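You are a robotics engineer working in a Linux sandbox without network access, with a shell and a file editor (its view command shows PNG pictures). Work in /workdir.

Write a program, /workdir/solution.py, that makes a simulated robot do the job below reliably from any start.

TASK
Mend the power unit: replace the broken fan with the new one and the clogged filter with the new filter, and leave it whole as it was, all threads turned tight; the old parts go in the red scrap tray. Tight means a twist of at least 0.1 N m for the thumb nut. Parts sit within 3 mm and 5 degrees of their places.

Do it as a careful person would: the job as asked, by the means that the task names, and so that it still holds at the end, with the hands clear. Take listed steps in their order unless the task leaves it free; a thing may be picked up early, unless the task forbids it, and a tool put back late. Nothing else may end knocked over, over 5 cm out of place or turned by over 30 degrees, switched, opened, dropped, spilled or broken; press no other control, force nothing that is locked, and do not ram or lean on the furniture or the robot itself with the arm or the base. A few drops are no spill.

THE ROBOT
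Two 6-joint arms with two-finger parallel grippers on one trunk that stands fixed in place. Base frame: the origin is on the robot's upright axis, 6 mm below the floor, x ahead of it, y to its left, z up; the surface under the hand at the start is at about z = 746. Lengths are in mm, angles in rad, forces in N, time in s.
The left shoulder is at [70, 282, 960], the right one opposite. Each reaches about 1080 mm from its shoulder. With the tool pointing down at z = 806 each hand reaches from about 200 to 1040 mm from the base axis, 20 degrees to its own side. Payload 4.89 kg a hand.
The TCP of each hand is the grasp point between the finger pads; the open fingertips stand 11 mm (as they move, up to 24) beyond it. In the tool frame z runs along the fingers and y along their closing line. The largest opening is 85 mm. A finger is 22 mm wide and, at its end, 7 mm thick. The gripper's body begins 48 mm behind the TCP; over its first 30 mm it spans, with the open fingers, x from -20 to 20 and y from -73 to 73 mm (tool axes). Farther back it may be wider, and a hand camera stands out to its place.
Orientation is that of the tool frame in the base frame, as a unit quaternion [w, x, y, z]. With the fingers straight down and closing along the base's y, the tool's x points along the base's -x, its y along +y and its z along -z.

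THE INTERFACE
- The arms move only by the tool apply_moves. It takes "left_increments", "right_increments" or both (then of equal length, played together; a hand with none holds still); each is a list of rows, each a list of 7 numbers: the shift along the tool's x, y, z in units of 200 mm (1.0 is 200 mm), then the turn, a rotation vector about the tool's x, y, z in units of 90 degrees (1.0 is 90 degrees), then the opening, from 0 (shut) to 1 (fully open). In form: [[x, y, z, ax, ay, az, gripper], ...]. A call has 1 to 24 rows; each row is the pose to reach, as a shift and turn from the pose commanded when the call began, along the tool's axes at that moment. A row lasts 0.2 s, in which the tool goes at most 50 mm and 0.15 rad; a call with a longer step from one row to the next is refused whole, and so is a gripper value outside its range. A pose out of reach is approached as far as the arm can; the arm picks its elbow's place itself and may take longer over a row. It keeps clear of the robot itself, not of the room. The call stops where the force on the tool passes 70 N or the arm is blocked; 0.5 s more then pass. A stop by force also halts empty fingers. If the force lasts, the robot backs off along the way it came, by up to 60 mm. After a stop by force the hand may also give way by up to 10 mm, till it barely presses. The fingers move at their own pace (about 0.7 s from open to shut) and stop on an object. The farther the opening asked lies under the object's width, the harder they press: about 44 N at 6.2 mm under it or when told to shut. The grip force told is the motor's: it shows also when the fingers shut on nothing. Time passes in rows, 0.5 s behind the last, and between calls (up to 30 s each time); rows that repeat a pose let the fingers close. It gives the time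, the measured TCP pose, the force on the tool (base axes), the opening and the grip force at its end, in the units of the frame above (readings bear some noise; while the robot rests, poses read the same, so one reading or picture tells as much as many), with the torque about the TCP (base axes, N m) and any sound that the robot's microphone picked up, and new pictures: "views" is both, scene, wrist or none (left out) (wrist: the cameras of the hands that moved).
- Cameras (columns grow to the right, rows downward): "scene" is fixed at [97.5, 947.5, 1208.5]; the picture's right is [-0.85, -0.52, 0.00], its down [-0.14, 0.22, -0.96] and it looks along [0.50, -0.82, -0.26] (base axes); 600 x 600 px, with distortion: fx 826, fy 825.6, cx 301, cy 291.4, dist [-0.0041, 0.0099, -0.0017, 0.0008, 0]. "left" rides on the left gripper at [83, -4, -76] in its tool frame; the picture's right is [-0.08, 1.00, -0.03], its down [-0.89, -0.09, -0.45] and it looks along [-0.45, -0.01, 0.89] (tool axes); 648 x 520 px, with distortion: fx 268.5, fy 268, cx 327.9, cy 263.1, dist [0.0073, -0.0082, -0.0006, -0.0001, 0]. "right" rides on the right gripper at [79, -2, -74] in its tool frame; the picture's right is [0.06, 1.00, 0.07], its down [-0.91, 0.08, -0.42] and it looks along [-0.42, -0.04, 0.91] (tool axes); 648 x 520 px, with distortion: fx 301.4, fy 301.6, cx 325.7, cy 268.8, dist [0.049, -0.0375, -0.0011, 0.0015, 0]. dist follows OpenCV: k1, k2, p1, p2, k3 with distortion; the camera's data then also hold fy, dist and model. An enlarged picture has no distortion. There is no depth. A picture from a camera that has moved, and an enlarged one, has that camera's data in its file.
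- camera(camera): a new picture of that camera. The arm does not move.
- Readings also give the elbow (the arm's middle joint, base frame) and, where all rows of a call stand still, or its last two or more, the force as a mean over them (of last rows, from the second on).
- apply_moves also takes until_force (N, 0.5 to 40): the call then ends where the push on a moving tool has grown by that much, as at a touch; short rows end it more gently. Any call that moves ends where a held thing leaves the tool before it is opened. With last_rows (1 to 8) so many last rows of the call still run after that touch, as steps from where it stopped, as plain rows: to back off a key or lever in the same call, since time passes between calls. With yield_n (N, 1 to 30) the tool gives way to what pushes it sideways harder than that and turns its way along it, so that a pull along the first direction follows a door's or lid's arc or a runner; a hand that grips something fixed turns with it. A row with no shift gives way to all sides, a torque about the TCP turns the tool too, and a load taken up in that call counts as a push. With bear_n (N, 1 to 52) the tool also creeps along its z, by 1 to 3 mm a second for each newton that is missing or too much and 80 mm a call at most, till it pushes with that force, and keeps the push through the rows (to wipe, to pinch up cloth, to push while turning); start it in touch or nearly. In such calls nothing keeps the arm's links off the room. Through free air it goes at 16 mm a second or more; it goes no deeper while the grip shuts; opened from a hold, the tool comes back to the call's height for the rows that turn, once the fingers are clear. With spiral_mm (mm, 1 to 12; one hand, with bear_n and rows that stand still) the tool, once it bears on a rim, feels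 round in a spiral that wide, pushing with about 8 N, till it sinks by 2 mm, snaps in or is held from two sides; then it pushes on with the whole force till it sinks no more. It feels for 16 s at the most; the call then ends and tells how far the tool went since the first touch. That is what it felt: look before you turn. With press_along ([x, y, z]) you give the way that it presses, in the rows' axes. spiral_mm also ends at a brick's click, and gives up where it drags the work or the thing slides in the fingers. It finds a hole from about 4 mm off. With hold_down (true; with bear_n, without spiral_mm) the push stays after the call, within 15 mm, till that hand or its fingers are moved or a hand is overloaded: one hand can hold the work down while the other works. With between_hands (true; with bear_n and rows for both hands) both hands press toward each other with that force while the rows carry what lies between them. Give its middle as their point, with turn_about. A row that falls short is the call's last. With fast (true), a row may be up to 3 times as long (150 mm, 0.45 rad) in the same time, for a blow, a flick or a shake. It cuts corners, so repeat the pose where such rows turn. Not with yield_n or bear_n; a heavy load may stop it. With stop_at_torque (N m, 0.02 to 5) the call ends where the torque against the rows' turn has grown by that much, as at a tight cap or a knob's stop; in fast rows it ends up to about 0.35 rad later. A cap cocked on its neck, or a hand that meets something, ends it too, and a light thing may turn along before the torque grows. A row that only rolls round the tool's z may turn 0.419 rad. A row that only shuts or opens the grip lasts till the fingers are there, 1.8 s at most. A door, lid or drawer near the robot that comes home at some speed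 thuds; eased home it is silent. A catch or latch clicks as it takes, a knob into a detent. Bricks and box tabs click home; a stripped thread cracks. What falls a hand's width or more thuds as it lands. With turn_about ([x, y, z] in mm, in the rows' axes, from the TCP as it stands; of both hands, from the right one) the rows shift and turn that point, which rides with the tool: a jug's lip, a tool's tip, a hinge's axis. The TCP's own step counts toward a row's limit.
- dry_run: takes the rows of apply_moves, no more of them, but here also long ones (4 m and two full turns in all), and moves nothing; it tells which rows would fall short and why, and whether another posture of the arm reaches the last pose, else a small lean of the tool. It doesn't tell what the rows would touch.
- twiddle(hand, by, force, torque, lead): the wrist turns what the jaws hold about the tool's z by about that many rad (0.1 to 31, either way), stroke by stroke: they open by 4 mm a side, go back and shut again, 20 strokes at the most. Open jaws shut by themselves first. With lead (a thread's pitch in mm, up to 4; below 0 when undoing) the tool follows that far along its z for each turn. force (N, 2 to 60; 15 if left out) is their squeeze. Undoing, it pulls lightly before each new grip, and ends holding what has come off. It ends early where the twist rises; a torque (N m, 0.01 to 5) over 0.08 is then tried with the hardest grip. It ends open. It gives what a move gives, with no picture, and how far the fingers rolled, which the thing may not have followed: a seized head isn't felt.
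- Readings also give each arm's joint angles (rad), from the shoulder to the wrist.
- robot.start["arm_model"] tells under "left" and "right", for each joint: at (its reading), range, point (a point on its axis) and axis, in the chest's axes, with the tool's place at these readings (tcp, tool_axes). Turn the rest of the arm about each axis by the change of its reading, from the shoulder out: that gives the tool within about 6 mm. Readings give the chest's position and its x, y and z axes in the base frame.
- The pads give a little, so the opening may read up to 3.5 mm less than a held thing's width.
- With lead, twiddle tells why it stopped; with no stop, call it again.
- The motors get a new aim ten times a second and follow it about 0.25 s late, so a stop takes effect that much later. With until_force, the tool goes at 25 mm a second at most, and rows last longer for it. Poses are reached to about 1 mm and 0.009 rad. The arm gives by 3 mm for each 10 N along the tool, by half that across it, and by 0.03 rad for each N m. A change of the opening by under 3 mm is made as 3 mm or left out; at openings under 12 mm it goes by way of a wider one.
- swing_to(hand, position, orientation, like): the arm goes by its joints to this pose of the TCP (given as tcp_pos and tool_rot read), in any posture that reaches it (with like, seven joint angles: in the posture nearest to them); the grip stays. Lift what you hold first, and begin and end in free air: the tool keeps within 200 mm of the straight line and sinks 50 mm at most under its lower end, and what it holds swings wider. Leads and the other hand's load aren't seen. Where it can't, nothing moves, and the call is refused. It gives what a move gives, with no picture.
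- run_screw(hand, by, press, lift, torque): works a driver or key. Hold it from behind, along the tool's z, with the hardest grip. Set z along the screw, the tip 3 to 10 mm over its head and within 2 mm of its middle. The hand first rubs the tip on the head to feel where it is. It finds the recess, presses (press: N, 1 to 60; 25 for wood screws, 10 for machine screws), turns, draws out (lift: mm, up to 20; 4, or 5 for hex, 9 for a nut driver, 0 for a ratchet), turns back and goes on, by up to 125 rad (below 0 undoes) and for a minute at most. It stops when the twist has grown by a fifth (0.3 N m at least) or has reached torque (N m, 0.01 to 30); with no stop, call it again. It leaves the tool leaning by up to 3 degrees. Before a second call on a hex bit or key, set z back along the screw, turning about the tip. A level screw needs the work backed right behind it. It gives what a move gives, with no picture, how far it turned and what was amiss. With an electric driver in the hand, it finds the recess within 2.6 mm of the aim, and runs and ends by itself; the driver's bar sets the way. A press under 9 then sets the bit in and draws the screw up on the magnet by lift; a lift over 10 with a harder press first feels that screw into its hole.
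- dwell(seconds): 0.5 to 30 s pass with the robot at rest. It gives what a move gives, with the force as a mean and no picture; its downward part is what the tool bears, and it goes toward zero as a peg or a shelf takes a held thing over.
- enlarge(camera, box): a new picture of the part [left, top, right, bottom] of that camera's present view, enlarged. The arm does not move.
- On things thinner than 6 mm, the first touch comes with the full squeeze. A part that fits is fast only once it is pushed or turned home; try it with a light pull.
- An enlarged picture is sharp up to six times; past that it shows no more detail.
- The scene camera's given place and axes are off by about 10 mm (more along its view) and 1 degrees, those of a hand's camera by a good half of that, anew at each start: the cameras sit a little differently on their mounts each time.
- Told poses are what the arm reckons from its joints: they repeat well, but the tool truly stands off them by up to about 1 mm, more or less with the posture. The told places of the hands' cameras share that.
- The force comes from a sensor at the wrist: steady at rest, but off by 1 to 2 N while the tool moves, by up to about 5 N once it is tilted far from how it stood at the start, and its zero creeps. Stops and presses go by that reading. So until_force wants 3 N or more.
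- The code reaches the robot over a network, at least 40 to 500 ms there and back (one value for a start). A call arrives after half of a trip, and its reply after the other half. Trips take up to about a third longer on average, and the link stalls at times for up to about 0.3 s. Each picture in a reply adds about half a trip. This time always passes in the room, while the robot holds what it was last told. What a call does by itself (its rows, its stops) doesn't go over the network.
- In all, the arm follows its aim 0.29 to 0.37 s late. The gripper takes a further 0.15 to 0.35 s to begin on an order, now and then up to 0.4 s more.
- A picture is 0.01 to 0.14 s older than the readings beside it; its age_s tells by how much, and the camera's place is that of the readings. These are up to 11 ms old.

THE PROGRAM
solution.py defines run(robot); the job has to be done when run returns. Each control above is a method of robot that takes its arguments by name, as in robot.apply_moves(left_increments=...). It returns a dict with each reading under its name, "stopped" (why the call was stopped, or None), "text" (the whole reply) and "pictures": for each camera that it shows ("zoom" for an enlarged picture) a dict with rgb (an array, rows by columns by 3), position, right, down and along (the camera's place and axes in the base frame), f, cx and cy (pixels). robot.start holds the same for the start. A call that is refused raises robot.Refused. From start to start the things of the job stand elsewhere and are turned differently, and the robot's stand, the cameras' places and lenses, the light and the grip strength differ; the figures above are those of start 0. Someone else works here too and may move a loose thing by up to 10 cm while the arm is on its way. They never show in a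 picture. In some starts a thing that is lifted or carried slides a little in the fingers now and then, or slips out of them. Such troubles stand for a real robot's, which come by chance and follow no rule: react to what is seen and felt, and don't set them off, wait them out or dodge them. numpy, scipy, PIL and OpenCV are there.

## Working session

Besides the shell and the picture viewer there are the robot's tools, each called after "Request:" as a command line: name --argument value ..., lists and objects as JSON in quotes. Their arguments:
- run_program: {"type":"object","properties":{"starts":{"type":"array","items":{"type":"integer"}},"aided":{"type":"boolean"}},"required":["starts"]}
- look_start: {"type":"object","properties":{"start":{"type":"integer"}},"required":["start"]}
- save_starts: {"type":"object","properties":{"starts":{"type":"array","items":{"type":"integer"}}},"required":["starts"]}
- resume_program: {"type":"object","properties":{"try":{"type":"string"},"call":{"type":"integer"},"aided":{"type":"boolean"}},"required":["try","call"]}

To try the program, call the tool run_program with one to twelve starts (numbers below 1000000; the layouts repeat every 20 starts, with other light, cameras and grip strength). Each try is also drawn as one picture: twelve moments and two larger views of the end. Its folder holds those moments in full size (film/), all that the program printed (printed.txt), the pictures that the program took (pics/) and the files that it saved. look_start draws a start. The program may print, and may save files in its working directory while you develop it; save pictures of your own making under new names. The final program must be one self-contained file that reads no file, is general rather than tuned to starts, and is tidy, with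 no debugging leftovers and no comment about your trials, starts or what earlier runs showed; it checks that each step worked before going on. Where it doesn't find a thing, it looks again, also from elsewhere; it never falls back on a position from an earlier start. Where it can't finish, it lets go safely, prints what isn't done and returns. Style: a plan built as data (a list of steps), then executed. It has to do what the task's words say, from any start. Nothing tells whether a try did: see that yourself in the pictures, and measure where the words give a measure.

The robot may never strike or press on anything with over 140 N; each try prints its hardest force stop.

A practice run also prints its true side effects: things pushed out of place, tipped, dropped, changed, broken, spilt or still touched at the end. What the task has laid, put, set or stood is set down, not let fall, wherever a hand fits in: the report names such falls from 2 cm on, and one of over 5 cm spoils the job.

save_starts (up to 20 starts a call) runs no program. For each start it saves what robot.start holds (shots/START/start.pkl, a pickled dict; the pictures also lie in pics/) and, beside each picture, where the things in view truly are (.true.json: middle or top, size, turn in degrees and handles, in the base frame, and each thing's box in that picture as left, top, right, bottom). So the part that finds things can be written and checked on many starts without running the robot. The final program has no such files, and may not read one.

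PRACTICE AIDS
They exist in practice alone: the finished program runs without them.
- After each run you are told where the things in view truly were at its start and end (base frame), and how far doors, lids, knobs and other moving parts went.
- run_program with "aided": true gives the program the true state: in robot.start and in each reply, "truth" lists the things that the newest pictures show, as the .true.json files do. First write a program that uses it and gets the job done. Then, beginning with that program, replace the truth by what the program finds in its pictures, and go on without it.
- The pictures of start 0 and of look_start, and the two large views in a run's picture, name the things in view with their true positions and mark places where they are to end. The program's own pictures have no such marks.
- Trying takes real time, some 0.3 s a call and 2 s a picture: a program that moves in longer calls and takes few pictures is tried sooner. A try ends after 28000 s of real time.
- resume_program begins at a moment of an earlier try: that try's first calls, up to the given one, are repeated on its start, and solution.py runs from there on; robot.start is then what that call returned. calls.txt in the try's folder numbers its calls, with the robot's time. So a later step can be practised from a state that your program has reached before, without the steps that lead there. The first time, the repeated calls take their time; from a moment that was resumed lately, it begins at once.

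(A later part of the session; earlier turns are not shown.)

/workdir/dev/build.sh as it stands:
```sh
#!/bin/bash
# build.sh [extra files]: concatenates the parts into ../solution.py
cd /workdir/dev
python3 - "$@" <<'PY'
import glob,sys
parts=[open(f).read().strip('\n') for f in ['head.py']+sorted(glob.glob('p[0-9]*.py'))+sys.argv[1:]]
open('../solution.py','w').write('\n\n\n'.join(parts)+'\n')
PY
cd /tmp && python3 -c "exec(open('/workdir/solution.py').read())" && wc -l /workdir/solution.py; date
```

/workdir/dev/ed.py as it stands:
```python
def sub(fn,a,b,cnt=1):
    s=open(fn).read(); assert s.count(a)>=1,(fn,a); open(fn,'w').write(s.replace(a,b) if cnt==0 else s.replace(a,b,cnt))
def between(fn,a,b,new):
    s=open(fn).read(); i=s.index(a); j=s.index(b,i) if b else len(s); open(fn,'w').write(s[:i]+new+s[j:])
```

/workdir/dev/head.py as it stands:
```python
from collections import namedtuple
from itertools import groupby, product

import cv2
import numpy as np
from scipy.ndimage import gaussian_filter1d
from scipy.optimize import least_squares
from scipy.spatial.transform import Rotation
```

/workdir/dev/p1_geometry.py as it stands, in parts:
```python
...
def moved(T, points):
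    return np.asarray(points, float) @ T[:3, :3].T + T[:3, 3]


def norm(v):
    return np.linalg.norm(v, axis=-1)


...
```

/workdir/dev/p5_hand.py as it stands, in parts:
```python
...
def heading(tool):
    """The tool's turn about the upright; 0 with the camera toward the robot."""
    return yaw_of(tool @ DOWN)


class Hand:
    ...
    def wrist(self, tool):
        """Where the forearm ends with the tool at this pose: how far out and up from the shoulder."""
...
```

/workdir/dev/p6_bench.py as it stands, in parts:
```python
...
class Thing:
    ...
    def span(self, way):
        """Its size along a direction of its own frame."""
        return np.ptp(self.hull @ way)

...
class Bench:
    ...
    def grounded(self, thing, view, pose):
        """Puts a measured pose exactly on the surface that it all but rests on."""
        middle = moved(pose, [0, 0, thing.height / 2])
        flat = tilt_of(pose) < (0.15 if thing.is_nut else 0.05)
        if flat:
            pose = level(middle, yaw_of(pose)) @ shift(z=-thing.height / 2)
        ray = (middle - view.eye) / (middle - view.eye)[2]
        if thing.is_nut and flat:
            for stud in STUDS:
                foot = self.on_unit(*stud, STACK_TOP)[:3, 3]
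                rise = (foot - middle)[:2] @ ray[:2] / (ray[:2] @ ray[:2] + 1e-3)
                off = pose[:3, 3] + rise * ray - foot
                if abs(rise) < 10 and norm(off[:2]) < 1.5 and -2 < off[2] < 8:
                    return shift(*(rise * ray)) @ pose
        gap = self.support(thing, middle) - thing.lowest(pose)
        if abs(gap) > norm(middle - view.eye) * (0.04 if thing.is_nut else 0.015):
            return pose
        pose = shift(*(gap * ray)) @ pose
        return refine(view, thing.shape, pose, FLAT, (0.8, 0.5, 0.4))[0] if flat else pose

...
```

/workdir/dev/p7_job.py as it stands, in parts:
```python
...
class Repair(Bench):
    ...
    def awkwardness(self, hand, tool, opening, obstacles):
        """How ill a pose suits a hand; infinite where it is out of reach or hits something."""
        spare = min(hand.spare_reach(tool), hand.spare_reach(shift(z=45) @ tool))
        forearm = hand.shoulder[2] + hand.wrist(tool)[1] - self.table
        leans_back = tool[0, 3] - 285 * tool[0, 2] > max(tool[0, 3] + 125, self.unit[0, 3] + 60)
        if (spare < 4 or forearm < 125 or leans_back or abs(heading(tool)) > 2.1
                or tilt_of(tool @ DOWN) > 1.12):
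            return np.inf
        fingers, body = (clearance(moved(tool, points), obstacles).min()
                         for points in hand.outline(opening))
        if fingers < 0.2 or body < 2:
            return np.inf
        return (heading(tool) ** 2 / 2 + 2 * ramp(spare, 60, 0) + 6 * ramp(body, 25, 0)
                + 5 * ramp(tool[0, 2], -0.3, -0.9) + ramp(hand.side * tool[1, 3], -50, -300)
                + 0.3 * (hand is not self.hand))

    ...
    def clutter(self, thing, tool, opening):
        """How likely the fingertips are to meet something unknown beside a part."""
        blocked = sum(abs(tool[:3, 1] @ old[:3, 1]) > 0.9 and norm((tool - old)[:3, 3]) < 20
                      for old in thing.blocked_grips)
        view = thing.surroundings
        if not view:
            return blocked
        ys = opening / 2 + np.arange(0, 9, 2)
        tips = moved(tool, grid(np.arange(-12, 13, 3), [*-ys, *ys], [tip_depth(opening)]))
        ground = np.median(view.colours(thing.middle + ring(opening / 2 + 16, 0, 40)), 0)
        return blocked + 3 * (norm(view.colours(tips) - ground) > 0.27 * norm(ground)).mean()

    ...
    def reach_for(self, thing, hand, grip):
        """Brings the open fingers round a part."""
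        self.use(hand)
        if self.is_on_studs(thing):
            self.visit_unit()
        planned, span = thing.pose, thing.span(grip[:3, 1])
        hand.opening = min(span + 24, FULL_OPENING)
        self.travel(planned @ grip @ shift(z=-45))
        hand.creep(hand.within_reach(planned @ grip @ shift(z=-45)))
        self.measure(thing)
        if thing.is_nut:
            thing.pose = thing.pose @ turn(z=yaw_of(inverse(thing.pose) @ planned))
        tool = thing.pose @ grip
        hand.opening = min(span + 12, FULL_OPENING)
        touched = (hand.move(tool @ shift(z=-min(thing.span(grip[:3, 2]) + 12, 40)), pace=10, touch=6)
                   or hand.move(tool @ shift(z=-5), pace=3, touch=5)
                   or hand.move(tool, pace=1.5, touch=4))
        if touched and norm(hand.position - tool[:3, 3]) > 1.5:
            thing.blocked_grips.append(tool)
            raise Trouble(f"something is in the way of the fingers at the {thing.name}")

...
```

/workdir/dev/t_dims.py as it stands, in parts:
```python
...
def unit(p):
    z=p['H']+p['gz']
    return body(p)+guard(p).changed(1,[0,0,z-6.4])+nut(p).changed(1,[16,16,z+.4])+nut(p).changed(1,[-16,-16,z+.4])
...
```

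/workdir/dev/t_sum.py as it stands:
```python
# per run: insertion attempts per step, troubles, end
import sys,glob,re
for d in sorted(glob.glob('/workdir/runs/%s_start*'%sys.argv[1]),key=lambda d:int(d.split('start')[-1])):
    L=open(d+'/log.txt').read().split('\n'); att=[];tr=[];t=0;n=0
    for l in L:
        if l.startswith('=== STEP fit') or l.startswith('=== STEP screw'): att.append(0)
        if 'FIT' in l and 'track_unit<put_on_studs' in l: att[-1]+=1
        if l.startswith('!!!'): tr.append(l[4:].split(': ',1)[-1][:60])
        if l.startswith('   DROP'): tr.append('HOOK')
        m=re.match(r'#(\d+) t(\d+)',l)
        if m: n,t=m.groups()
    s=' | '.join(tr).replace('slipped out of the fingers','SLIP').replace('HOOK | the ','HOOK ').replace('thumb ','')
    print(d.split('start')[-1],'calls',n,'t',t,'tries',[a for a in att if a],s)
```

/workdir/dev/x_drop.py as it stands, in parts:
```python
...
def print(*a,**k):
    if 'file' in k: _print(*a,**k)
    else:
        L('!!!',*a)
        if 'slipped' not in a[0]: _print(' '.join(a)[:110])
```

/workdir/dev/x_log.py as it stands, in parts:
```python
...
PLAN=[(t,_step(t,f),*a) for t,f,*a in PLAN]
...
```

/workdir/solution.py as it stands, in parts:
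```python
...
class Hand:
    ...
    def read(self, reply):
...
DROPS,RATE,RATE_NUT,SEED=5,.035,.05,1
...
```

Request:
run_program --starts '[200,202,205,206,209,212,214,215,218,211]' --aided true

```text
start 200: the program ran to its end; ended at 1270 s after 440 calls; force stops 0; side effects: none; picture: runs/018_start200/film.png
truly, at the start (base frame, mm): new fan middle [715.0, -201.0, 755.0], turned -3.0 degrees; new filter middle [873.0, -230.0, 750.0], turned -102.0 degrees; fan guard middle [874.0, 21.0, 831.0], turned -115.0 degrees; thumb nut middle [865.0, 46.0, 843.0], turned 31.0 degrees; thumb nut middle [883.0, -4.0, 843.0], turned 118.0 degrees; broken fan middle [874.0, 21.0, 811.0], turned -115.0 degrees; clogged filter middle [874.0, 21.0, 824.0], turned -115.0 degrees; red scrap tray top [854.0, 182.0, 750.0], turned 104.0 degrees; red scrap tray middle [854.0, 182.0, 760.0], turned -76.0 degrees; blue data lead middle [985.0, 392.0, 749.0]; vented power unit middle [864.0, 1.0, 795.0], turned -115.0 degrees
truly, at the end (base frame, mm): new fan middle [875.0, 22.0, 811.0], turned -25.0 degrees; new filter middle [875.0, 22.0, 824.0], turned -115.0 degrees; fan guard middle [874.0, 23.0, 831.0], turned -115.0 degrees; thumb nut middle [865.0, 48.0, 842.0], turned -174.0 degrees; thumb nut middle [883.0, -2.0, 842.0], turned 100.0 degrees; broken fan middle [845.0, 217.0, 760.0], turned 104.0 degrees; clogged filter middle [862.0, 148.0, 754.0], turned -166.0 degrees; red scrap tray top [854.0, 182.0, 750.0], turned 104.0 degrees
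The power unit is mended.

start 202: the program ran to its end; ended at 1409 s after 421 calls; force stops 0; side effects: none; picture: runs/018_start202/film.png
truly, at the start (base frame, mm): new fan middle [668.0, -236.0, 748.0], turned 141.0 degrees; new filter middle [754.0, -226.0, 752.0], turned -113.0 degrees; fan guard middle [670.0, 34.0, 825.0], turned -85.0 degrees; thumb nut middle [649.0, 51.0, 837.0], turned 11.0 degrees; thumb nut middle [690.0, 17.0, 836.0], turned -92.0 degrees; broken fan middle [670.0, 34.0, 804.0], turned -85.0 degrees; clogged filter middle [670.0, 34.0, 817.0], turned -85.0 degrees; red scrap tray top [602.0, 202.0, 743.0], turned 81.0 degrees; blue plug middle [720.0, 413.0, 744.0], turned -81.0 degrees; red scrap tray middle [602.0, 202.0, 753.0], turned -99.0 degrees; filter rest middle [774.0, -248.0, 745.0], turned -138.0 degrees; blue data lead middle [615.0, 448.0, 742.0]; blue plug middle [693.0, 500.0, 744.0], turned -91.0 degrees; vented power unit middle [671.0, 12.0, 788.0], turned -85.0 degrees; leaflet middle [948.0, 60.0, 870.0], turned -88.0 degrees; green plug middle [715.0, 609.0, 744.0], turned -40.0 degrees
truly, at the end (base frame, mm): new fan middle [669.0, 35.0, 804.0], turned -175.0 degrees; new filter middle [670.0, 35.0, 817.0], turned -175.0 degrees; fan guard middle [669.0, 35.0, 825.0], turned -85.0 degrees; thumb nut middle [649.0, 52.0, 836.0], turned -96.0 degrees; thumb nut middle [690.0, 17.0, 836.0], turned 1.0 degrees; broken fan middle [607.0, 234.0, 753.0], turned -8.0 degrees; clogged filter middle [598.0, 170.0, 747.0], turned -9.0 degrees; red scrap tray top [603.0, 202.0, 743.0], turned 81.0 degrees; blue data lead middle [615.0, 448.0, 742.0]; blue plug middle [693.0, 500.0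, 744.0], turned -91.0 degrees; blue plug middle [720.0, 413.0, 744.0], turned -81.0 degrees; green plug middle [715.0, 609.0, 744.0], turned -40.0 degrees; red scrap tray middle [603.0, 202.0, 753.0], turned -99.0 degrees
The power unit is mended.

start 205: the program ran to its end; ended at 1356 s after 363 calls; force stops 0; side effects: none; picture: runs/018_start205/film.png
truly, at the start (base frame, mm): new fan middle [739.0, -136.0, 745.0], turned 15.0 degrees; new filter middle [585.0, -209.0, 748.0], turned -110.0 degrees; fan guard middle [707.0, 53.0, 828.0], turned -87.0 degrees; thumb nut middle [685.0, 72.0, 840.0], turned 122.0 degrees; thumb nut middle [728.0, 34.0, 840.0], turned -163.0 degrees; broken fan middle [707.0, 53.0, 805.0], turned -87.0 degrees; clogged filter middle [707.0, 53.0, 820.0], turned -87.0 degrees; red scrap tray top [737.0, 206.0, 739.0], turned 67.0 degrees; filter rest middle [603.0, -237.0, 741.0], turned -84.0 degrees; red scrap tray middle [737.0, 206.0, 748.0], turned -113.0 degrees; vented power unit middle [707.0, 28.0, 788.0], turned -87.0 degrees
truly, at the end (base frame, mm): new fan middle [707.0, 52.0, 805.0], turned 3.0 degrees; new filter middle [707.0, 52.0, 820.0], turned -87.0 degrees; fan guard middle [706.0, 53.0, 828.0], turned -87.0 degrees; thumb nut middle [685.0, 72.0, 839.0], turned 143.0 degrees; thumb nut middle [728.0, 34.0, 839.0], turned -127.0 degrees; broken fan middle [725.0, 175.0, 749.0], turned 157.0 degrees; clogged filter middle [750.0, 235.0, 743.0], turned -23.0 degrees; red scrap tray top [737.0, 206.0, 739.0], turned 67.0 degrees; blue data lead middle [748.0, 495.0, 738.0]; filter rest middle [603.0, -237.0, 741.0], turned -84.0 degrees; green plug middle [746.0, 613.0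, 740.0], turned -47.0 degrees
screw on the far thumb nut: the far thumb nut isn't where it was
The power unit is mended.

start 206: the program ran to its end; ended at 1517 s after 546 calls; force stops 0; side effects: none; picture: runs/018_start206/film.png
truly, at the start (base frame, mm): new fan middle [605.0, 77.0, 740.0], turned -173.0 degrees; new filter middle [574.0, -131.0, 741.0], turned -99.0 degrees; fan guard middle [501.0, 47.0, 815.0], turned -98.0 degrees; thumb nut middle [486.0, 68.0, 826.0], turned -98.0 degrees; thumb nut middle [517.0, 26.0, 827.0], turned 62.0 degrees; broken fan middle [501.0, 47.0, 795.0], turned -98.0 degrees; clogged filter middle [501.0, 47.0, 808.0], turned -98.0 degrees; red scrap tray top [524.0, 225.0, 735.0], turned 85.0 degrees; red scrap tray middle [524.0, 225.0, 744.0], turned -95.0 degrees; blue data lead middle [586.0, 435.0, 734.0]; filter rest middle [527.0, -134.0, 737.0], turned -131.0 degrees; blue plug middle [695.0, 443.0, 736.0], turned -50.0 degrees; vented power unit middle [497.0, 26.0, 779.0], turned -98.0 degrees; blue plug middle [610.0, 550.0, 736.0], turned -37.0 degrees; leaflet middle [812.0, 10.0, 862.0], turned -77.0 degrees; green plug middle [609.0, 601.0, 736.0], turned -61.0 degrees
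truly, at the end (base frame, mm): 
fit the new filter: the new filter isn't where it was
screw on the near thumb nut: the left hand fell short of its aim
screw on the near thumb nut: the left hand fell short of its aim
screw on the near thumb nut: the left hand fell short of its aim
screw on the near thumb nut: the left hand fell short of its aim
screw on the near thumb nut: the left hand fell short of its aim
screw on the near thumb nut: the left hand fell short of its aim
screw on the near thumb nut: the left hand fell short of its aim
screw on the near thumb nut: the left hand fell short of its aim
Not done: screw on the near thumb nut; have the power unit where it stood; see that the clogged filter is stil

start 209: the program ran to its end; ended at 1750 s after 635 calls; force stops 0; side effects: none; picture: runs/018_start209/film.png
truly, at the start (base frame, mm): new fan middle [687.0, -122.0, 750.0], turned -138.0 degrees; new filter middle [835.0, -186.0, 751.0], turned -112.0 degrees; fan guard middle [730.0, 58.0, 826.0], turned -95.0 degrees; thumb nut middle [714.0, 79.0, 837.0], turned 102.0 degrees; thumb nut middle [747.0, 38.0, 837.0], turned 23.0 degrees; broken fan middle [730.0, 58.0, 805.0], turned -96.0 degrees; clogged filter middle [730.0, 58.0, 818.0], turned -96.0 degrees; red scrap tray top [640.0, 193.0, 745.0], turned 123.0 degrees; red scrap tray middle [640.0, 193.0, 754.0], turned -57.0 degrees; blue data lead middle [685.0, 432.0, 743.0]; blue plug middle [752.0, 483.0, 746.0], turned -26.0 degrees; blue plug middle [733.0, 523.0, 746.0], turned -36.0 degrees; vented power unit middle [727.0, 36.0, 789.0], turned -96.0 degrees; filter rest middle [827.0, -228.0, 747.0], turned -120.0 degrees
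truly, at the end (base frame, mm): new fan middle [730.0, 58.0, 805.0], turned -96.0 degrees; new filter middle [730.0, 59.0, 818.0], turned -95.0 degrees; fan guard middle [730.0, 59.0, 826.0], turned -95.0 degrees; thumb nut middle [713.0, 79.0, 836.0], turned 104.0 degrees; thumb nut middle [747.0, 38.0, 836.0], turned -53.0 degrees; broken fan middle [622.0, 221.0, 754.0], turned -147.0 degrees; clogged filter middle [659.0, 164.0, 748.0], turned -147.0 degrees; red scrap tray top [640.0, 193.0, 745.0], turned 123.0 degrees; blue data lead middle [685.0, 432.0, 743.0]; blue plug middle [733.0, 523.0, 746.0], turned -36.0 degrees; blue plug middle [752.0, 483.0, 746.0], turned -26.0 degrees; red scrap tray middle [640.0, 193.0, 754.0], turned -57.0 degrees
take off the far thumb nut: the far thumb nut isn't where it was
fit the new filter: the new filter isn't where it was
screw on the far thumb nut: the far thumb nut doesn't come to rest at its place
The power unit is mended.

start 212: the program ran to its end; ended at 1326 s after 360 calls; force stops 0; side effects: none; picture: runs/018_start212/film.png
truly, at the start (base frame, mm): new fan middle [492.0, -98.0, 749.0], turned -122.0 degrees; new filter middle [443.0, -223.0, 743.0], turned -134.0 degrees; fan guard middle [574.0, 51.0, 832.0], turned -101.0 degrees; thumb nut middle [558.0, 75.0, 844.0], turned -101.0 degrees; thumb nut middle [590.0, 27.0, 844.0], turned 80.0 degrees; broken fan middle [574.0, 51.0, 810.0], turned -101.0 degrees; clogged filter middle [574.0, 51.0, 824.0], turned -101.0 degrees; red scrap tray top [668.0, 196.0, 743.0], turned 101.0 degrees; red scrap tray middle [668.0, 196.0, 751.0], turned -79.0 degrees; vented power unit middle [568.0, 27.0, 792.0], turned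 -101.0 degrees; filter rest middle [427.0, -286.0, 745.0], turned -88.0 degrees; blue plug middle [745.0, 445.0, 744.0], turned -106.0 degrees; blue data lead middle [664.0, 510.0, 742.0]; leaflet middle [843.0, -82.0, 869.0], turned -94.0 degrees; blue plug middle [750.0, 501.0, 744.0], turned -129.0 degrees; green plug middle [732.0, 588.0, 744.0], turned -87.0 degrees
truly, at the end (base frame, mm): new fan middle [574.0, 51.0, 810.0], turned -101.0 degrees; new filter middle [574.0, 51.0, 824.0], turned -101.0 degrees; fan guard middle [574.0, 51.0, 832.0], turned -101.0 degrees; thumb nut middle [558.0, 75.0, 844.0], turned -148.0 degrees; thumb nut middle [590.0, 27.0, 844.0], turned -142.0 degrees; broken fan middle [639.0, 206.0, 758.0], turned -156.0 degrees; clogged filter middle [674.0, 166.0, 747.0], turned -169.0 degrees; red scrap tray top [668.0, 196.0, 743.0], turned 101.0 degrees; blue data lead middle [664.0, 510.0, 742.0]; filter rest middle [427.0, -286.0, 745.0], turned -88.0 degrees; blue plug middle [745.0, 445.0, 744.0], turned -106.0 degrees; blue plug middle [750.0, 501.0, 744.0], turned -129.0 degrees; green plug middle [732.0, 588.0, 744.0], turned -87.0 degrees
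The power unit is mended.

start 214: the program ran to its end; ended at 1409 s after 468 calls; force stops 0; side effects: none; picture: runs/018_start214/film.png
truly, at the start (base frame, mm): new fan middle [600.0, -28.0, 751.0], turned -179.0 degrees; new filter middle [496.0, -152.0, 753.0], turned -96.0 degrees; fan guard middle [486.0, 106.0, 831.0], turned -95.0 degrees; thumb nut middle [468.0, 127.0, 842.0], turned 132.0 degrees; thumb nut middle [504.0, 84.0, 843.0], turned -14.0 degrees; broken fan middle [486.0, 106.0, 809.0], turned -95.0 degrees; clogged filter middle [486.0, 106.0, 823.0], turned -95.0 degrees; red scrap tray top [390.0, 251.0, 745.0], turned 95.0 degrees; blue plug middle [577.0, 481.0, 746.0], turned -118.0 degrees; leaflet middle [776.0, 183.0, 872.0], turned -84.0 degrees; red scrap tray middle [390.0, 251.0, 754.0], turned -85.0 degrees; filter rest middle [499.0, -186.0, 747.0], turned -105.0 degrees; vented power unit middle [483.0, 82.0, 792.0], turned -95.0 degrees; blue plug middle [629.0, 547.0, 746.0], turned -106.0 degrees; blue data lead middle [523.0, 558.0, 744.0]
truly, at the end (base frame, mm): new fan middle [486.0, 107.0, 809.0], turned 175.0 degrees; new filter middle [487.0, 106.0, 823.0], turned -95.0 degrees; fan guard middle [486.0, 106.0, 830.0], turned -95.0 degrees; thumb nut middle [469.0, 128.0, 842.0], turned 126.0 degrees; thumb nut middle [504.0, 85.0, 842.0], turned -128.0 degrees; broken fan middle [388.0, 280.0, 755.0], turned -175.0 degrees; clogged filter middle [392.0, 221.0, 749.0], turned -175.0 degrees; red scrap tray top [390.0, 251.0, 745.0], turned 95.0 degrees; blue data lead middle [523.0, 558.0, 744.0]; blue plug middle [577.0, 481.0, 746.0], turned -118.0 degrees; blue plug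 middle [629.0, 547.0, 746.0], turned -106.0 degrees; red scrap tray middle [390.0, 251.0, 754.0], turned -85.0 degrees; green plug middle [587.0, 716.0, 746.0], turned -85.0 degrees; filter rest middle [499.0, -186.0, 747.0], turned -105.0 degrees
The power unit is mended.

start 215: the program ran to its end; ended at 1331 s after 427 calls; force stops 0; side effects: none; picture: runs/018_start215/film.png
truly, at the start (base frame, mm): new fan middle [629.0, -345.0, 749.0], turned -57.0 degrees; new filter middle [530.0, -132.0, 744.0], turned -124.0 degrees; fan guard middle [654.0, -41.0, 826.0], turned -107.0 degrees; thumb nut middle [641.0, -18.0, 837.0], turned 158.0 degrees; thumb nut middle [666.0, -65.0, 838.0], turned 168.0 degrees; broken fan middle [654.0, -41.0, 805.0], turned -107.0 degrees; clogged filter middle [654.0, -41.0, 818.0], turned -107.0 degrees; red scrap tray top [657.0, 118.0, 744.0], turned 69.0 degrees; filter rest middle [475.0, -160.0, 746.0], turned -84.0 degrees; vented power unit middle [646.0, -63.0, 789.0], turned -107.0 degrees; red scrap tray middle [657.0, 118.0, 753.0], turned -111.0 degrees; blue plug middle [810.0, 307.0, 745.0], turned -114.0 degrees; blue data lead middle [760.0, 391.0, 742.0]
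truly, at the end (base frame, mm): new fan middle [655.0, -41.0, 805.0], turned -17.0 degrees; new filter middle [655.0, -42.0, 818.0], turned 163.0 degrees; fan guard middle [655.0, -42.0, 826.0], turned -107.0 degrees; thumb nut middle [642.0, -18.0, 837.0], turned 134.0 degrees; thumb nut middle [667.0, -65.0, 837.0], turned -75.0 degrees; broken fan middle [670.0, 149.0, 753.0], turned -21.0 degrees; clogged filter middle [667.0, 81.0, 748.0], turned -94.0 degrees; red scrap tray top [657.0, 118.0, 744.0], turned 69.0 degrees; blue data lead middle [760.0, 391.0, 742.0]; filter rest middle [475.0, -160.0, 746.0], turned -84.0 degrees
fit the new fan: the new fan isn't where it was
screw on the near thumb nut: something is in the way of the fingers at the near thumb nut
The power unit is mended.

start 218: the program ran to its end; ended at 1536 s after 484 calls; force stops 0; side effects: none; picture: runs/018_start218/film.png
truly, at the start (base frame, mm): new fan middle [677.0, -289.0, 747.0], turned -174.0 degrees; new filter middle [656.0, -218.0, 748.0], turned -80.0 degrees; fan guard middle [661.0, -4.0, 822.0], turned -114.0 degrees; thumb nut middle [652.0, 21.0, 834.0], turned 162.0 degrees; thumb nut middle [671.0, -29.0, 834.0], turned -10.0 degrees; broken fan middle [661.0, -4.0, 802.0], turned -114.0 degrees; clogged filter middle [661.0, -4.0, 815.0], turned -114.0 degrees; red scrap tray top [719.0, 144.0, 741.0], turned 86.0 degrees; filter rest middle [689.0, -205.0, 743.0], turned -98.0 degrees; red scrap tray middle [719.0, 144.0, 751.0], turned -94.0 degrees; vented power unit middle [651.0, -24.0, 786.0], turned -114.0 degrees; blue data lead middle [776.0, 370.0, 740.0]; blue plug middle [852.0, 376.0, 742.0], turned -48.0 degrees
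truly, at the end (base frame, mm): new fan middle [661.0, -4.0, 802.0], turned -114.0 degrees; new filter middle [662.0, -4.0, 815.0], turned -114.0 degrees; fan guard middle [661.0, -4.0, 822.0], turned -114.0 degrees; thumb nut middle [652.0, 20.0, 833.0], turned -143.0 degrees; thumb nut middle [671.0, -29.0, 833.0], turned -143.0 degrees; broken fan middle [719.0, 123.0, 751.0], turned 86.0 degrees; clogged filter middle [723.0, 179.0, 745.0], turned -4.0 degrees; red scrap tray top [721.0, 145.0, 741.0], turned 86.0 degrees; blue data lead middle [776.0, 370.0, 740.0]
The power unit is mended.

start 211: the program ran to its end; ended at 1562 s after 479 calls; force stops 0; side effects: none; picture: runs/018_start211/film.png
truly, at the start (base frame, mm): new fan middle [439.0, 12.0, 754.0], turned 136.0 degrees; new filter middle [539.0, 77.0, 749.0], turned -80.0 degrees; fan guard middle [544.0, 212.0, 830.0], turned -79.0 degrees; thumb nut middle [522.0, 227.0, 841.0], turned -173.0 degrees; thumb nut middle [566.0, 197.0, 841.0], turned 8.0 degrees; broken fan middle [544.0, 212.0, 809.0], turned -79.0 degrees; clogged filter middle [544.0, 212.0, 822.0], turned -79.0 degrees; red scrap tray top [608.0, 403.0, 749.0], turned 106.0 degrees; filter rest middle [588.0, 51.0, 751.0], turned -82.0 degrees; red scrap tray middle [608.0, 403.0, 758.0], turned -74.0 degrees; blue plug middle [563.0, 611.0, 750.0], turned -121.0 degrees; vented power unit middle [547.0, 190.0, 793.0], turned -79.0 degrees; blue plug middle [623.0, 684.0, 750.0], turned -134.0 degrees; blue data lead middle [518.0, 701.0, 747.0]; leaflet middle [848.0, 327.0, 871.0], turned -80.0 degrees
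truly, at the end (base frame, mm): new fan middle [542.0, 212.0, 809.0], turned -168.0 degrees; new filter middle [543.0, 213.0, 822.0], turned -78.0 degrees; fan guard middle [542.0, 213.0, 830.0], turned -78.0 degrees; thumb nut middle [520.0, 227.0, 841.0], turned 25.0 degrees; thumb nut middle [565.0, 198.0, 841.0], turned -169.0 degrees; broken fan middle [599.0, 433.0, 758.0], turned -164.0 degrees; clogged filter middle [617.0, 373.0, 753.0], turned -164.0 degrees; red scrap tray top [608.0, 403.0, 749.0], turned 106.0 degrees; red scrap tray middle [608.0, 403.0, 758.0], turned -74.0 degrees; blue plug middle [563.0, 611.0, 750.0], turned -121.0 degrees; blue data lead middle [518.0, 701.0, 747.0]; blue plug middle [623.0, 684.0, 750.0], turned -134.0 degrees; vented power unit middle [546.0, 190.0, 793.0], turned -78.0 degrees
fit the new filter: the new filter isn't where it was
The power unit is mended.
```

```bash
cd /workdir/dev; python3 t_sum.py 018 | cut -c1-330; cd ../runs; grep -m2 -B6 'fell short' 018_start206/log.txt | cut -c1-200 | sed 's/_dplay<//' | grep -v FIT; echo; grep -h -B1 "isn't where" 018_start*/log.txt | grep SEEN | cut -c1-170; grep -B6 "come to rest" 018_start209/log.txt | cut -c1-220 | sed 's/_dplay<//'
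```

```text
200 calls 440 t 1270 tries [1, 1, 1, 1, 1] HOOK broken fan SLIP | HOOK broken fan SLIP | HOOK broken fan SLIP | HOOK broken fan SLIP | HOOK new filter SLIP | The power unit is mended.
202 calls 421 t 1409 tries [1, 1, 1, 1, 1] HOOK new filter SLIP | HOOK far nut SLIP | HOOK far nut SLIP | HOOK far nut SLIP | The power unit is mended.
205 calls 363 t 1356 tries [1, 1, 1, 1, 1] HOOK far nut SLIP | the far nut isn't where it was | The power unit is mended.
206 calls 546 t 1517 tries [1, 1, 1, 1, 1] HOOK near nut SLIP | HOOK clogged filter SLIP | the new filter isn't where it was | HOOK new filter SLIP | HOOK fan guard SLIP | HOOK far nut SLIP | the left hand fell short of its aim | the left hand fell short of its aim | the left hand fell short of its aim | the left hand fell short
209 calls 635 t 1750 tries [1, 1, 1, 1, 1] HOOK near nut SLIP | HOOK far nut SLIP | HOOK far nut SLIP | the far nut isn't where it was | HOOK far nut SLIP | the fan guard SLIP | the new filter SLIP | the new filter isn't where it was | HOOK fan guard SLIP | the far nut doesn't come to rest at its place | The power unit is mended
211 calls 479 t 1562 tries [1, 1, 1, 1, 1] HOOK near nut SLIP | HOOK far nut SLIP | the new filter isn't where it was | the fan guard SLIP | HOOK far nut SLIP | HOOK near nut SLIP | The power unit is mended.
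212 calls 360 t 1326 tries [1, 1, 1, 1, 1] HOOK broken fan SLIP | HOOK near nut SLIP | The power unit is mended.
214 calls 468 t 1408 tries [1, 1, 1, 1, 1] HOOK new fan SLIP | HOOK new filter SLIP | HOOK new filter SLIP | HOOK far nut SLIP | HOOK far nut SLIP | The power unit is mended.
215 calls 427 t 1331 tries [1, 1, 1, 1, 1] HOOK near nut SLIP | HOOK fan guard SLIP | HOOK clogged filter SLIP | the new fan isn't where it was | HOOK new filter SLIP | something is in the way of the fingers at the near nut | The power unit is mended.
218 calls 484 t 1536 tries [1, 1, 1, 1, 1] HOOK broken fan SLIP | HOOK broken fan SLIP | HOOK broken fan SLIP | HOOK broken fan SLIP | HOOK broken fan SLIP | The power unit is mended.
#439 t1307 l move<travel [267.2  90.2 877.2] y5.6 t29.5 F [-1.1 -1.6  0.1] w 38.9 0.1 
#440 t1311 l move<creep [266.8  88.8 797.8] y5.6 t29.5 F [-1.3 -1.  -0.4] w 38.9 0.1 
   SEEN near thumb nut [300.7  93.3 737.5] [300.6  93.3 744.4] y19.7 t179.6 [([485.0, 68.0, 854.0], 90.0, 1), ([517.0, 26.0, 827.0], 62.0, 0)]
#442 t1313 l move<reach_for [273.1  90.8 784.3] y6.3 t30.5 F [-1.3 -1.7 -0.5] w 26.7 0.0 
#443 t1315 l move<reach_for [280.8  90.9 771.8] y6.3 t30.5 F [-1.7 -0.8 -0.4] w 26.7 0.0 
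!!! screw on the near thumb nut: the left hand fell short of its aim
--
#453 t1334 l move<travel [265.4  94.7 876.6] y-1.9 t30.6 F [-1.1 -1.1 -0.4] w 38.9 0.0 
#454 t1338 l move<creep [265.3  94.1 797.9] y-1.9 t30.6 F [-1.4 -1.  -0.4] w 38.9 0.1 
   SEEN near thumb nut [301.5  93.1 737.5] [301.5  93.1 744.4] y140.0 t179.7 [([485.0, 68.0, 854.0], 90.0, 1), ([517.0, 26.0, 827.0], 62.0, 0)]
#456 t1340 l move<reach_for [274.4  94.1 784.2] y-2.5 t30.2 F [-2.1 -0.7 -0.1] w 26.7 0.1 
#457 t1342 l move<reach_for [282.7  94.  768.8] y-2.5 t30.2 F [-1.9 -1.1 -0.4] w 26.7 0.0 
!!! screw on the near thumb nut: the left hand fell short of its aim

   NOT SEEN far thumb nut [([574.0, 28.0, 743.0], -68.0, 0), ([582.0, -48.0, 743.0], 23.0, 0)]
   NOT SEEN new filter [([574.0, -131.0, 741.0], -99.0, 17)]
   NOT SEEN far thumb nut [([423.0, 137.0, 748.0], 164.0, 90), ([724.0, 0.0, 803.0], 39.0, 90)]
   NOT SEEN new filter [([736.0, -83.0, 744.0], -145.0, 0)]
   NOT SEEN new filter [([481.0, 62.0, 749.0], -81.0, 0)]
   NOT SEEN new fan [([569.0, -306.0, 749.0], -56.0, 0)]
#503 t1184 l move<creep [559.3  65.3 807. ] y-0.1 t11.9 F [-0.2 -0.6 -0.7] w 14.0 34.0 
   FIT #504 measure_load<set_down<set_right [563.3  63.9 791.9] y0.9 t132.9 share 0.94 like 0.35
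   LOAD #504 far thumb nut in tool [-7.08, -1.29, 13.91] axis [33.  -0.3] share 0.94 mid [558.2  63.9 787.2] [([423.0, 137.0, 748.0], 164.0, 90), ([557.0, 66.0, 789.0], 1.0, 90)]
#505 t1186 l move<creep [562.6  64.5 806.5] y-0.2 t0.1 F [-0.2  0.7  0. ] w 14.0 33.9 
#506 t1188 l move<set_down [562.5  64.6 781.7] y-0.2 t0.3 F [-0.7 -0.4 -0.2] w 14.0 33.4 
#507 t1191 l move<set_down [562.7  64.2 766.5] y-0.2 t0.3 F [-0.6 -0.2  0.9] w 14.0 34.3 
!!! screw on the far thumb nut: the far thumb nut doesn't come to rest at its place
```

```bash
cd /workdir/runs; grep -B5 -A22 "new filter isn't where" 018_start206/log.txt | grep -E 'recog|SEEN|creep' | cut -c1-170; grep -m3 ' SEEN new filter' 018_start206/log.txt | cut -c1-170;  grep -B6 "in the way of the fingers" 018_start215/log.txt | cut -c1-200 | sed 's/_dplay<//'
```

```text
#260 t797 l _dplay<move<creep [ 593.4 -134.   803.1] y-8.7 t16.5 F [1.2 0.3 0.6] w 70.5 0.0 
   FIT #261 recognise<is_there<measure [ 569.3 -148.7  734.7] y77.2 t15.7 share 0.15 like 0.04
   NOT SEEN new filter [([574.0, -131.0, 741.0], -99.0, 17)]
   FIT #274 recognise<is_near<find [614.6 -59.8 731.4] y32.8 t0.1 share 1.00 like 0.53
   SEEN new filter [614.8 -59.6 734.6] [614.8 -59.6 730.9] y32.9 t0.0 [([574.0, -131.0, 741.0], -99.0, 17)]
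   FIT #276 recognise<is_there<find [614.5 -59.6 731.5] y32.8 t0.4 share 1.00 like 0.58
   SEEN new filter [614.7 -59.5 734.6] [614.7 -59.5 730.9] y32.9 t0.0 [([574.0, -131.0, 741.0], -99.0, 17)]
#278 t830 r _dplay<move<creep [614.9 -60.  799.2] y32.8 t0.3 F [ 0.4 -0.4 -0.2] w 70.5 0.1 
   FIT #279 recognise<is_there<measure [614.4 -59.6 731.1] y32.9 t0.0 share 1.00 like 0.57
   SEEN new filter [614.5 -59.6 734.6] [614.5 -59.6 730.9] y32.9 t0.0 [([574.0, -131.0, 741.0], -99.0, 17)]
   SEEN new filter [ 574.7 -131.4  741. ] [ 573.7 -131.3  737.5] y81.3 t16.5 [([574.0, -131.0, 741.0], -99.0, 17)]
   SEEN new filter [ 574.7 -131.5  741.1] [ 573.7 -131.4  737.5] y81.3 t16.5 [([574.0, -131.0, 741.0], -99.0, 17)]
   NOT SEEN new filter [([574.0, -131.0, 741.0], -99.0, 17)]
#383 t1111 r move<travel [580.8 -21.3 888.6] y-18.5 t12.7 F [ 0.7 -1.   0.8] w 38.8 0.1 
#384 t1114 r move<creep [580.3 -20.3 812.4] y-18.4 t12.6 F [-0.1 -1.   0.7] w 38.8 0.1 
   FIT #385 recognise<is_there<measure [596.2 -21.1 737.6] y160.8 t4.0 share 0.87 like 0.43
   SEEN near thumb nut [593.3 -20.7 746.9] [593.3 -20.7 739.8] y160.8 t0.0 [([592.0, -21.0, 747.0], -22.0, 0), ([667.0, -65.0, 837.0], -75.0, 0)]
#386 t1117 r move<reach_for [601.  -23.7 796.2] y-19.2 t8.6 F [-0.2  0.   0.5] w 26.8 0.1 
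#387 t1119 r move<reach_for [597.  -21.4 777.4] y-19.2 t8.3 F [-0.1  0.5 -0.4] w 26.8 0.0 stopped in row 8 (right hand): TOUCH
!!! screw on the near thumb nut: something is in the way of the fingers at the near thumb nut
```

```bash
cd /workdir/dev && cat > /tmp/e.py <<'E'
import sys; sys.path.insert(0,'/workdir/dev')
from ed import *
f='p7_job.py'
sub(f,'''        leans_back = tool[0, 3] - 285 * tool[0, 2] > max(tool[0, 3] + 125, self.unit[0, 3] + 60)
        if (spare < 4 or forearm < 125 or leans_back or abs(heading(tool)) > 2.1
''','''        wrist = moved(tool, [0, 0, -285])
        at_leaflet = wrist[0] > max(tool[0, 3] + 125, self.unit[0, 3] + 60)
        at_trunk = norm(wrist[:2]) < 220
        if (spare < 4 or forearm < 125 or at_leaflet or at_trunk or abs(heading(tool)) > 2.1
''')
sub(f,'''        planned, span = thing.pose, thing.span(grip[:3, 1])
''','''        planned, span = thing.pose, thing.span(grip[:3, 1])
        thing.tried_grips.append(planned @ grip)
''')
sub(f,'''            thing.blocked_grips.append(tool)
''','')
sub(f,"blocked_grips","tried_grips",0)
sub(f,'''        """How likely the fingertips are to meet something unknown beside a part."""
        blocked = sum(''','''        """How likely the fingertips are to meet something unknown beside a part, going by its
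        picture and by the grips that were tried in vain."""
        blocked = sum(''')
f='p6_bench.py'
sub(f,"blocked_grips","tried_grips",0)
sub(f,"(0.15 if thing.is_nut else 0.05)","(0.3 if thing.is_nut else 0.05)")
E
python3 /tmp/e.py; ./build.sh x_log.py; ls ../runs | head -12; ls ../runs/001*/pics ../runs/002*/pics | head -30
```

```text
1746 /workdir/solution.py
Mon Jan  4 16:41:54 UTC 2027
003_start7
004_start1
005_start10
005_start5
006_start100
006_start101
006_start102
006_start103
006_start104
006_start105
006_start106
006_start107ls: cannot access '../runs/001*/pics': No such file or directory
ls: cannot access '../runs/002*/pics': No such file or directory
```

```bash
cd /workdir; python3 - <<'E'
import cv2
im=cv2.imread('shots/14/pics/000_left.png'); print(im.shape)
ims=[cv2.imread(f'shots/{n}/pics/000_{c}.png') for n,c in ((14,'left'),(6,'right'),(12,'right'),(19,'right'))]
import numpy as np
cv2.imwrite('/tmp/m.png',np.vstack([np.hstack([i[::-1,::-1] for i in ims[:2]]),np.hstack([i[::-1,::-1] for i in ims[2:]])]))
E
ls pics | head
```

```text
(520, 648, 3)
```

View /tmp/m.png

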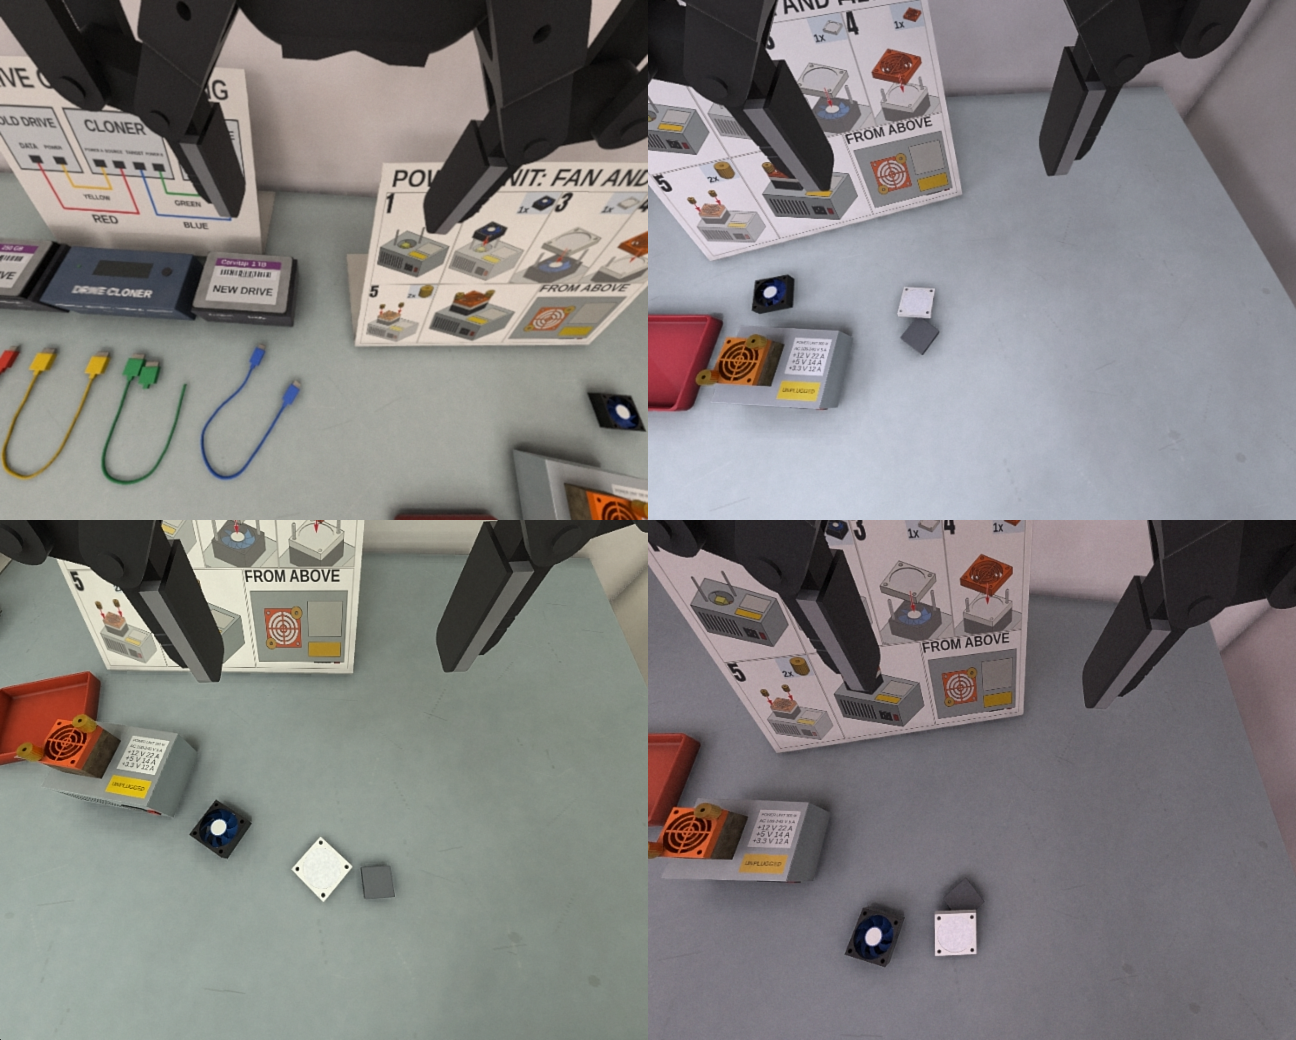

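```bash
cd /workdir/dev && python3 - <<'E'
s=open('head.py').read()
if not s.startswith('"""'):
    open('head.py','w').write('''"""Mends the power unit: its fan and filter are replaced, and the old ones go in the scrap tray.

Things are found by fitting edge models to the hand cameras' pictures, once each camera has been
calibrated on the unit itself. PLAN, at the end, lists the steps. Each step checks its result; after
a trouble the hand is freed, the bench is looked at anew, and the step is run again.

Poses are 4 x 4 matrices in the base frame; lengths are in mm, angles in rad, forces in N.
"""

'''+s)
E
./build.sh x_log.py; grep -c "DROPS" ../solution.py
```

```text
1755 /workdir/solution.py
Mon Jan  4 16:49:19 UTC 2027
0
```

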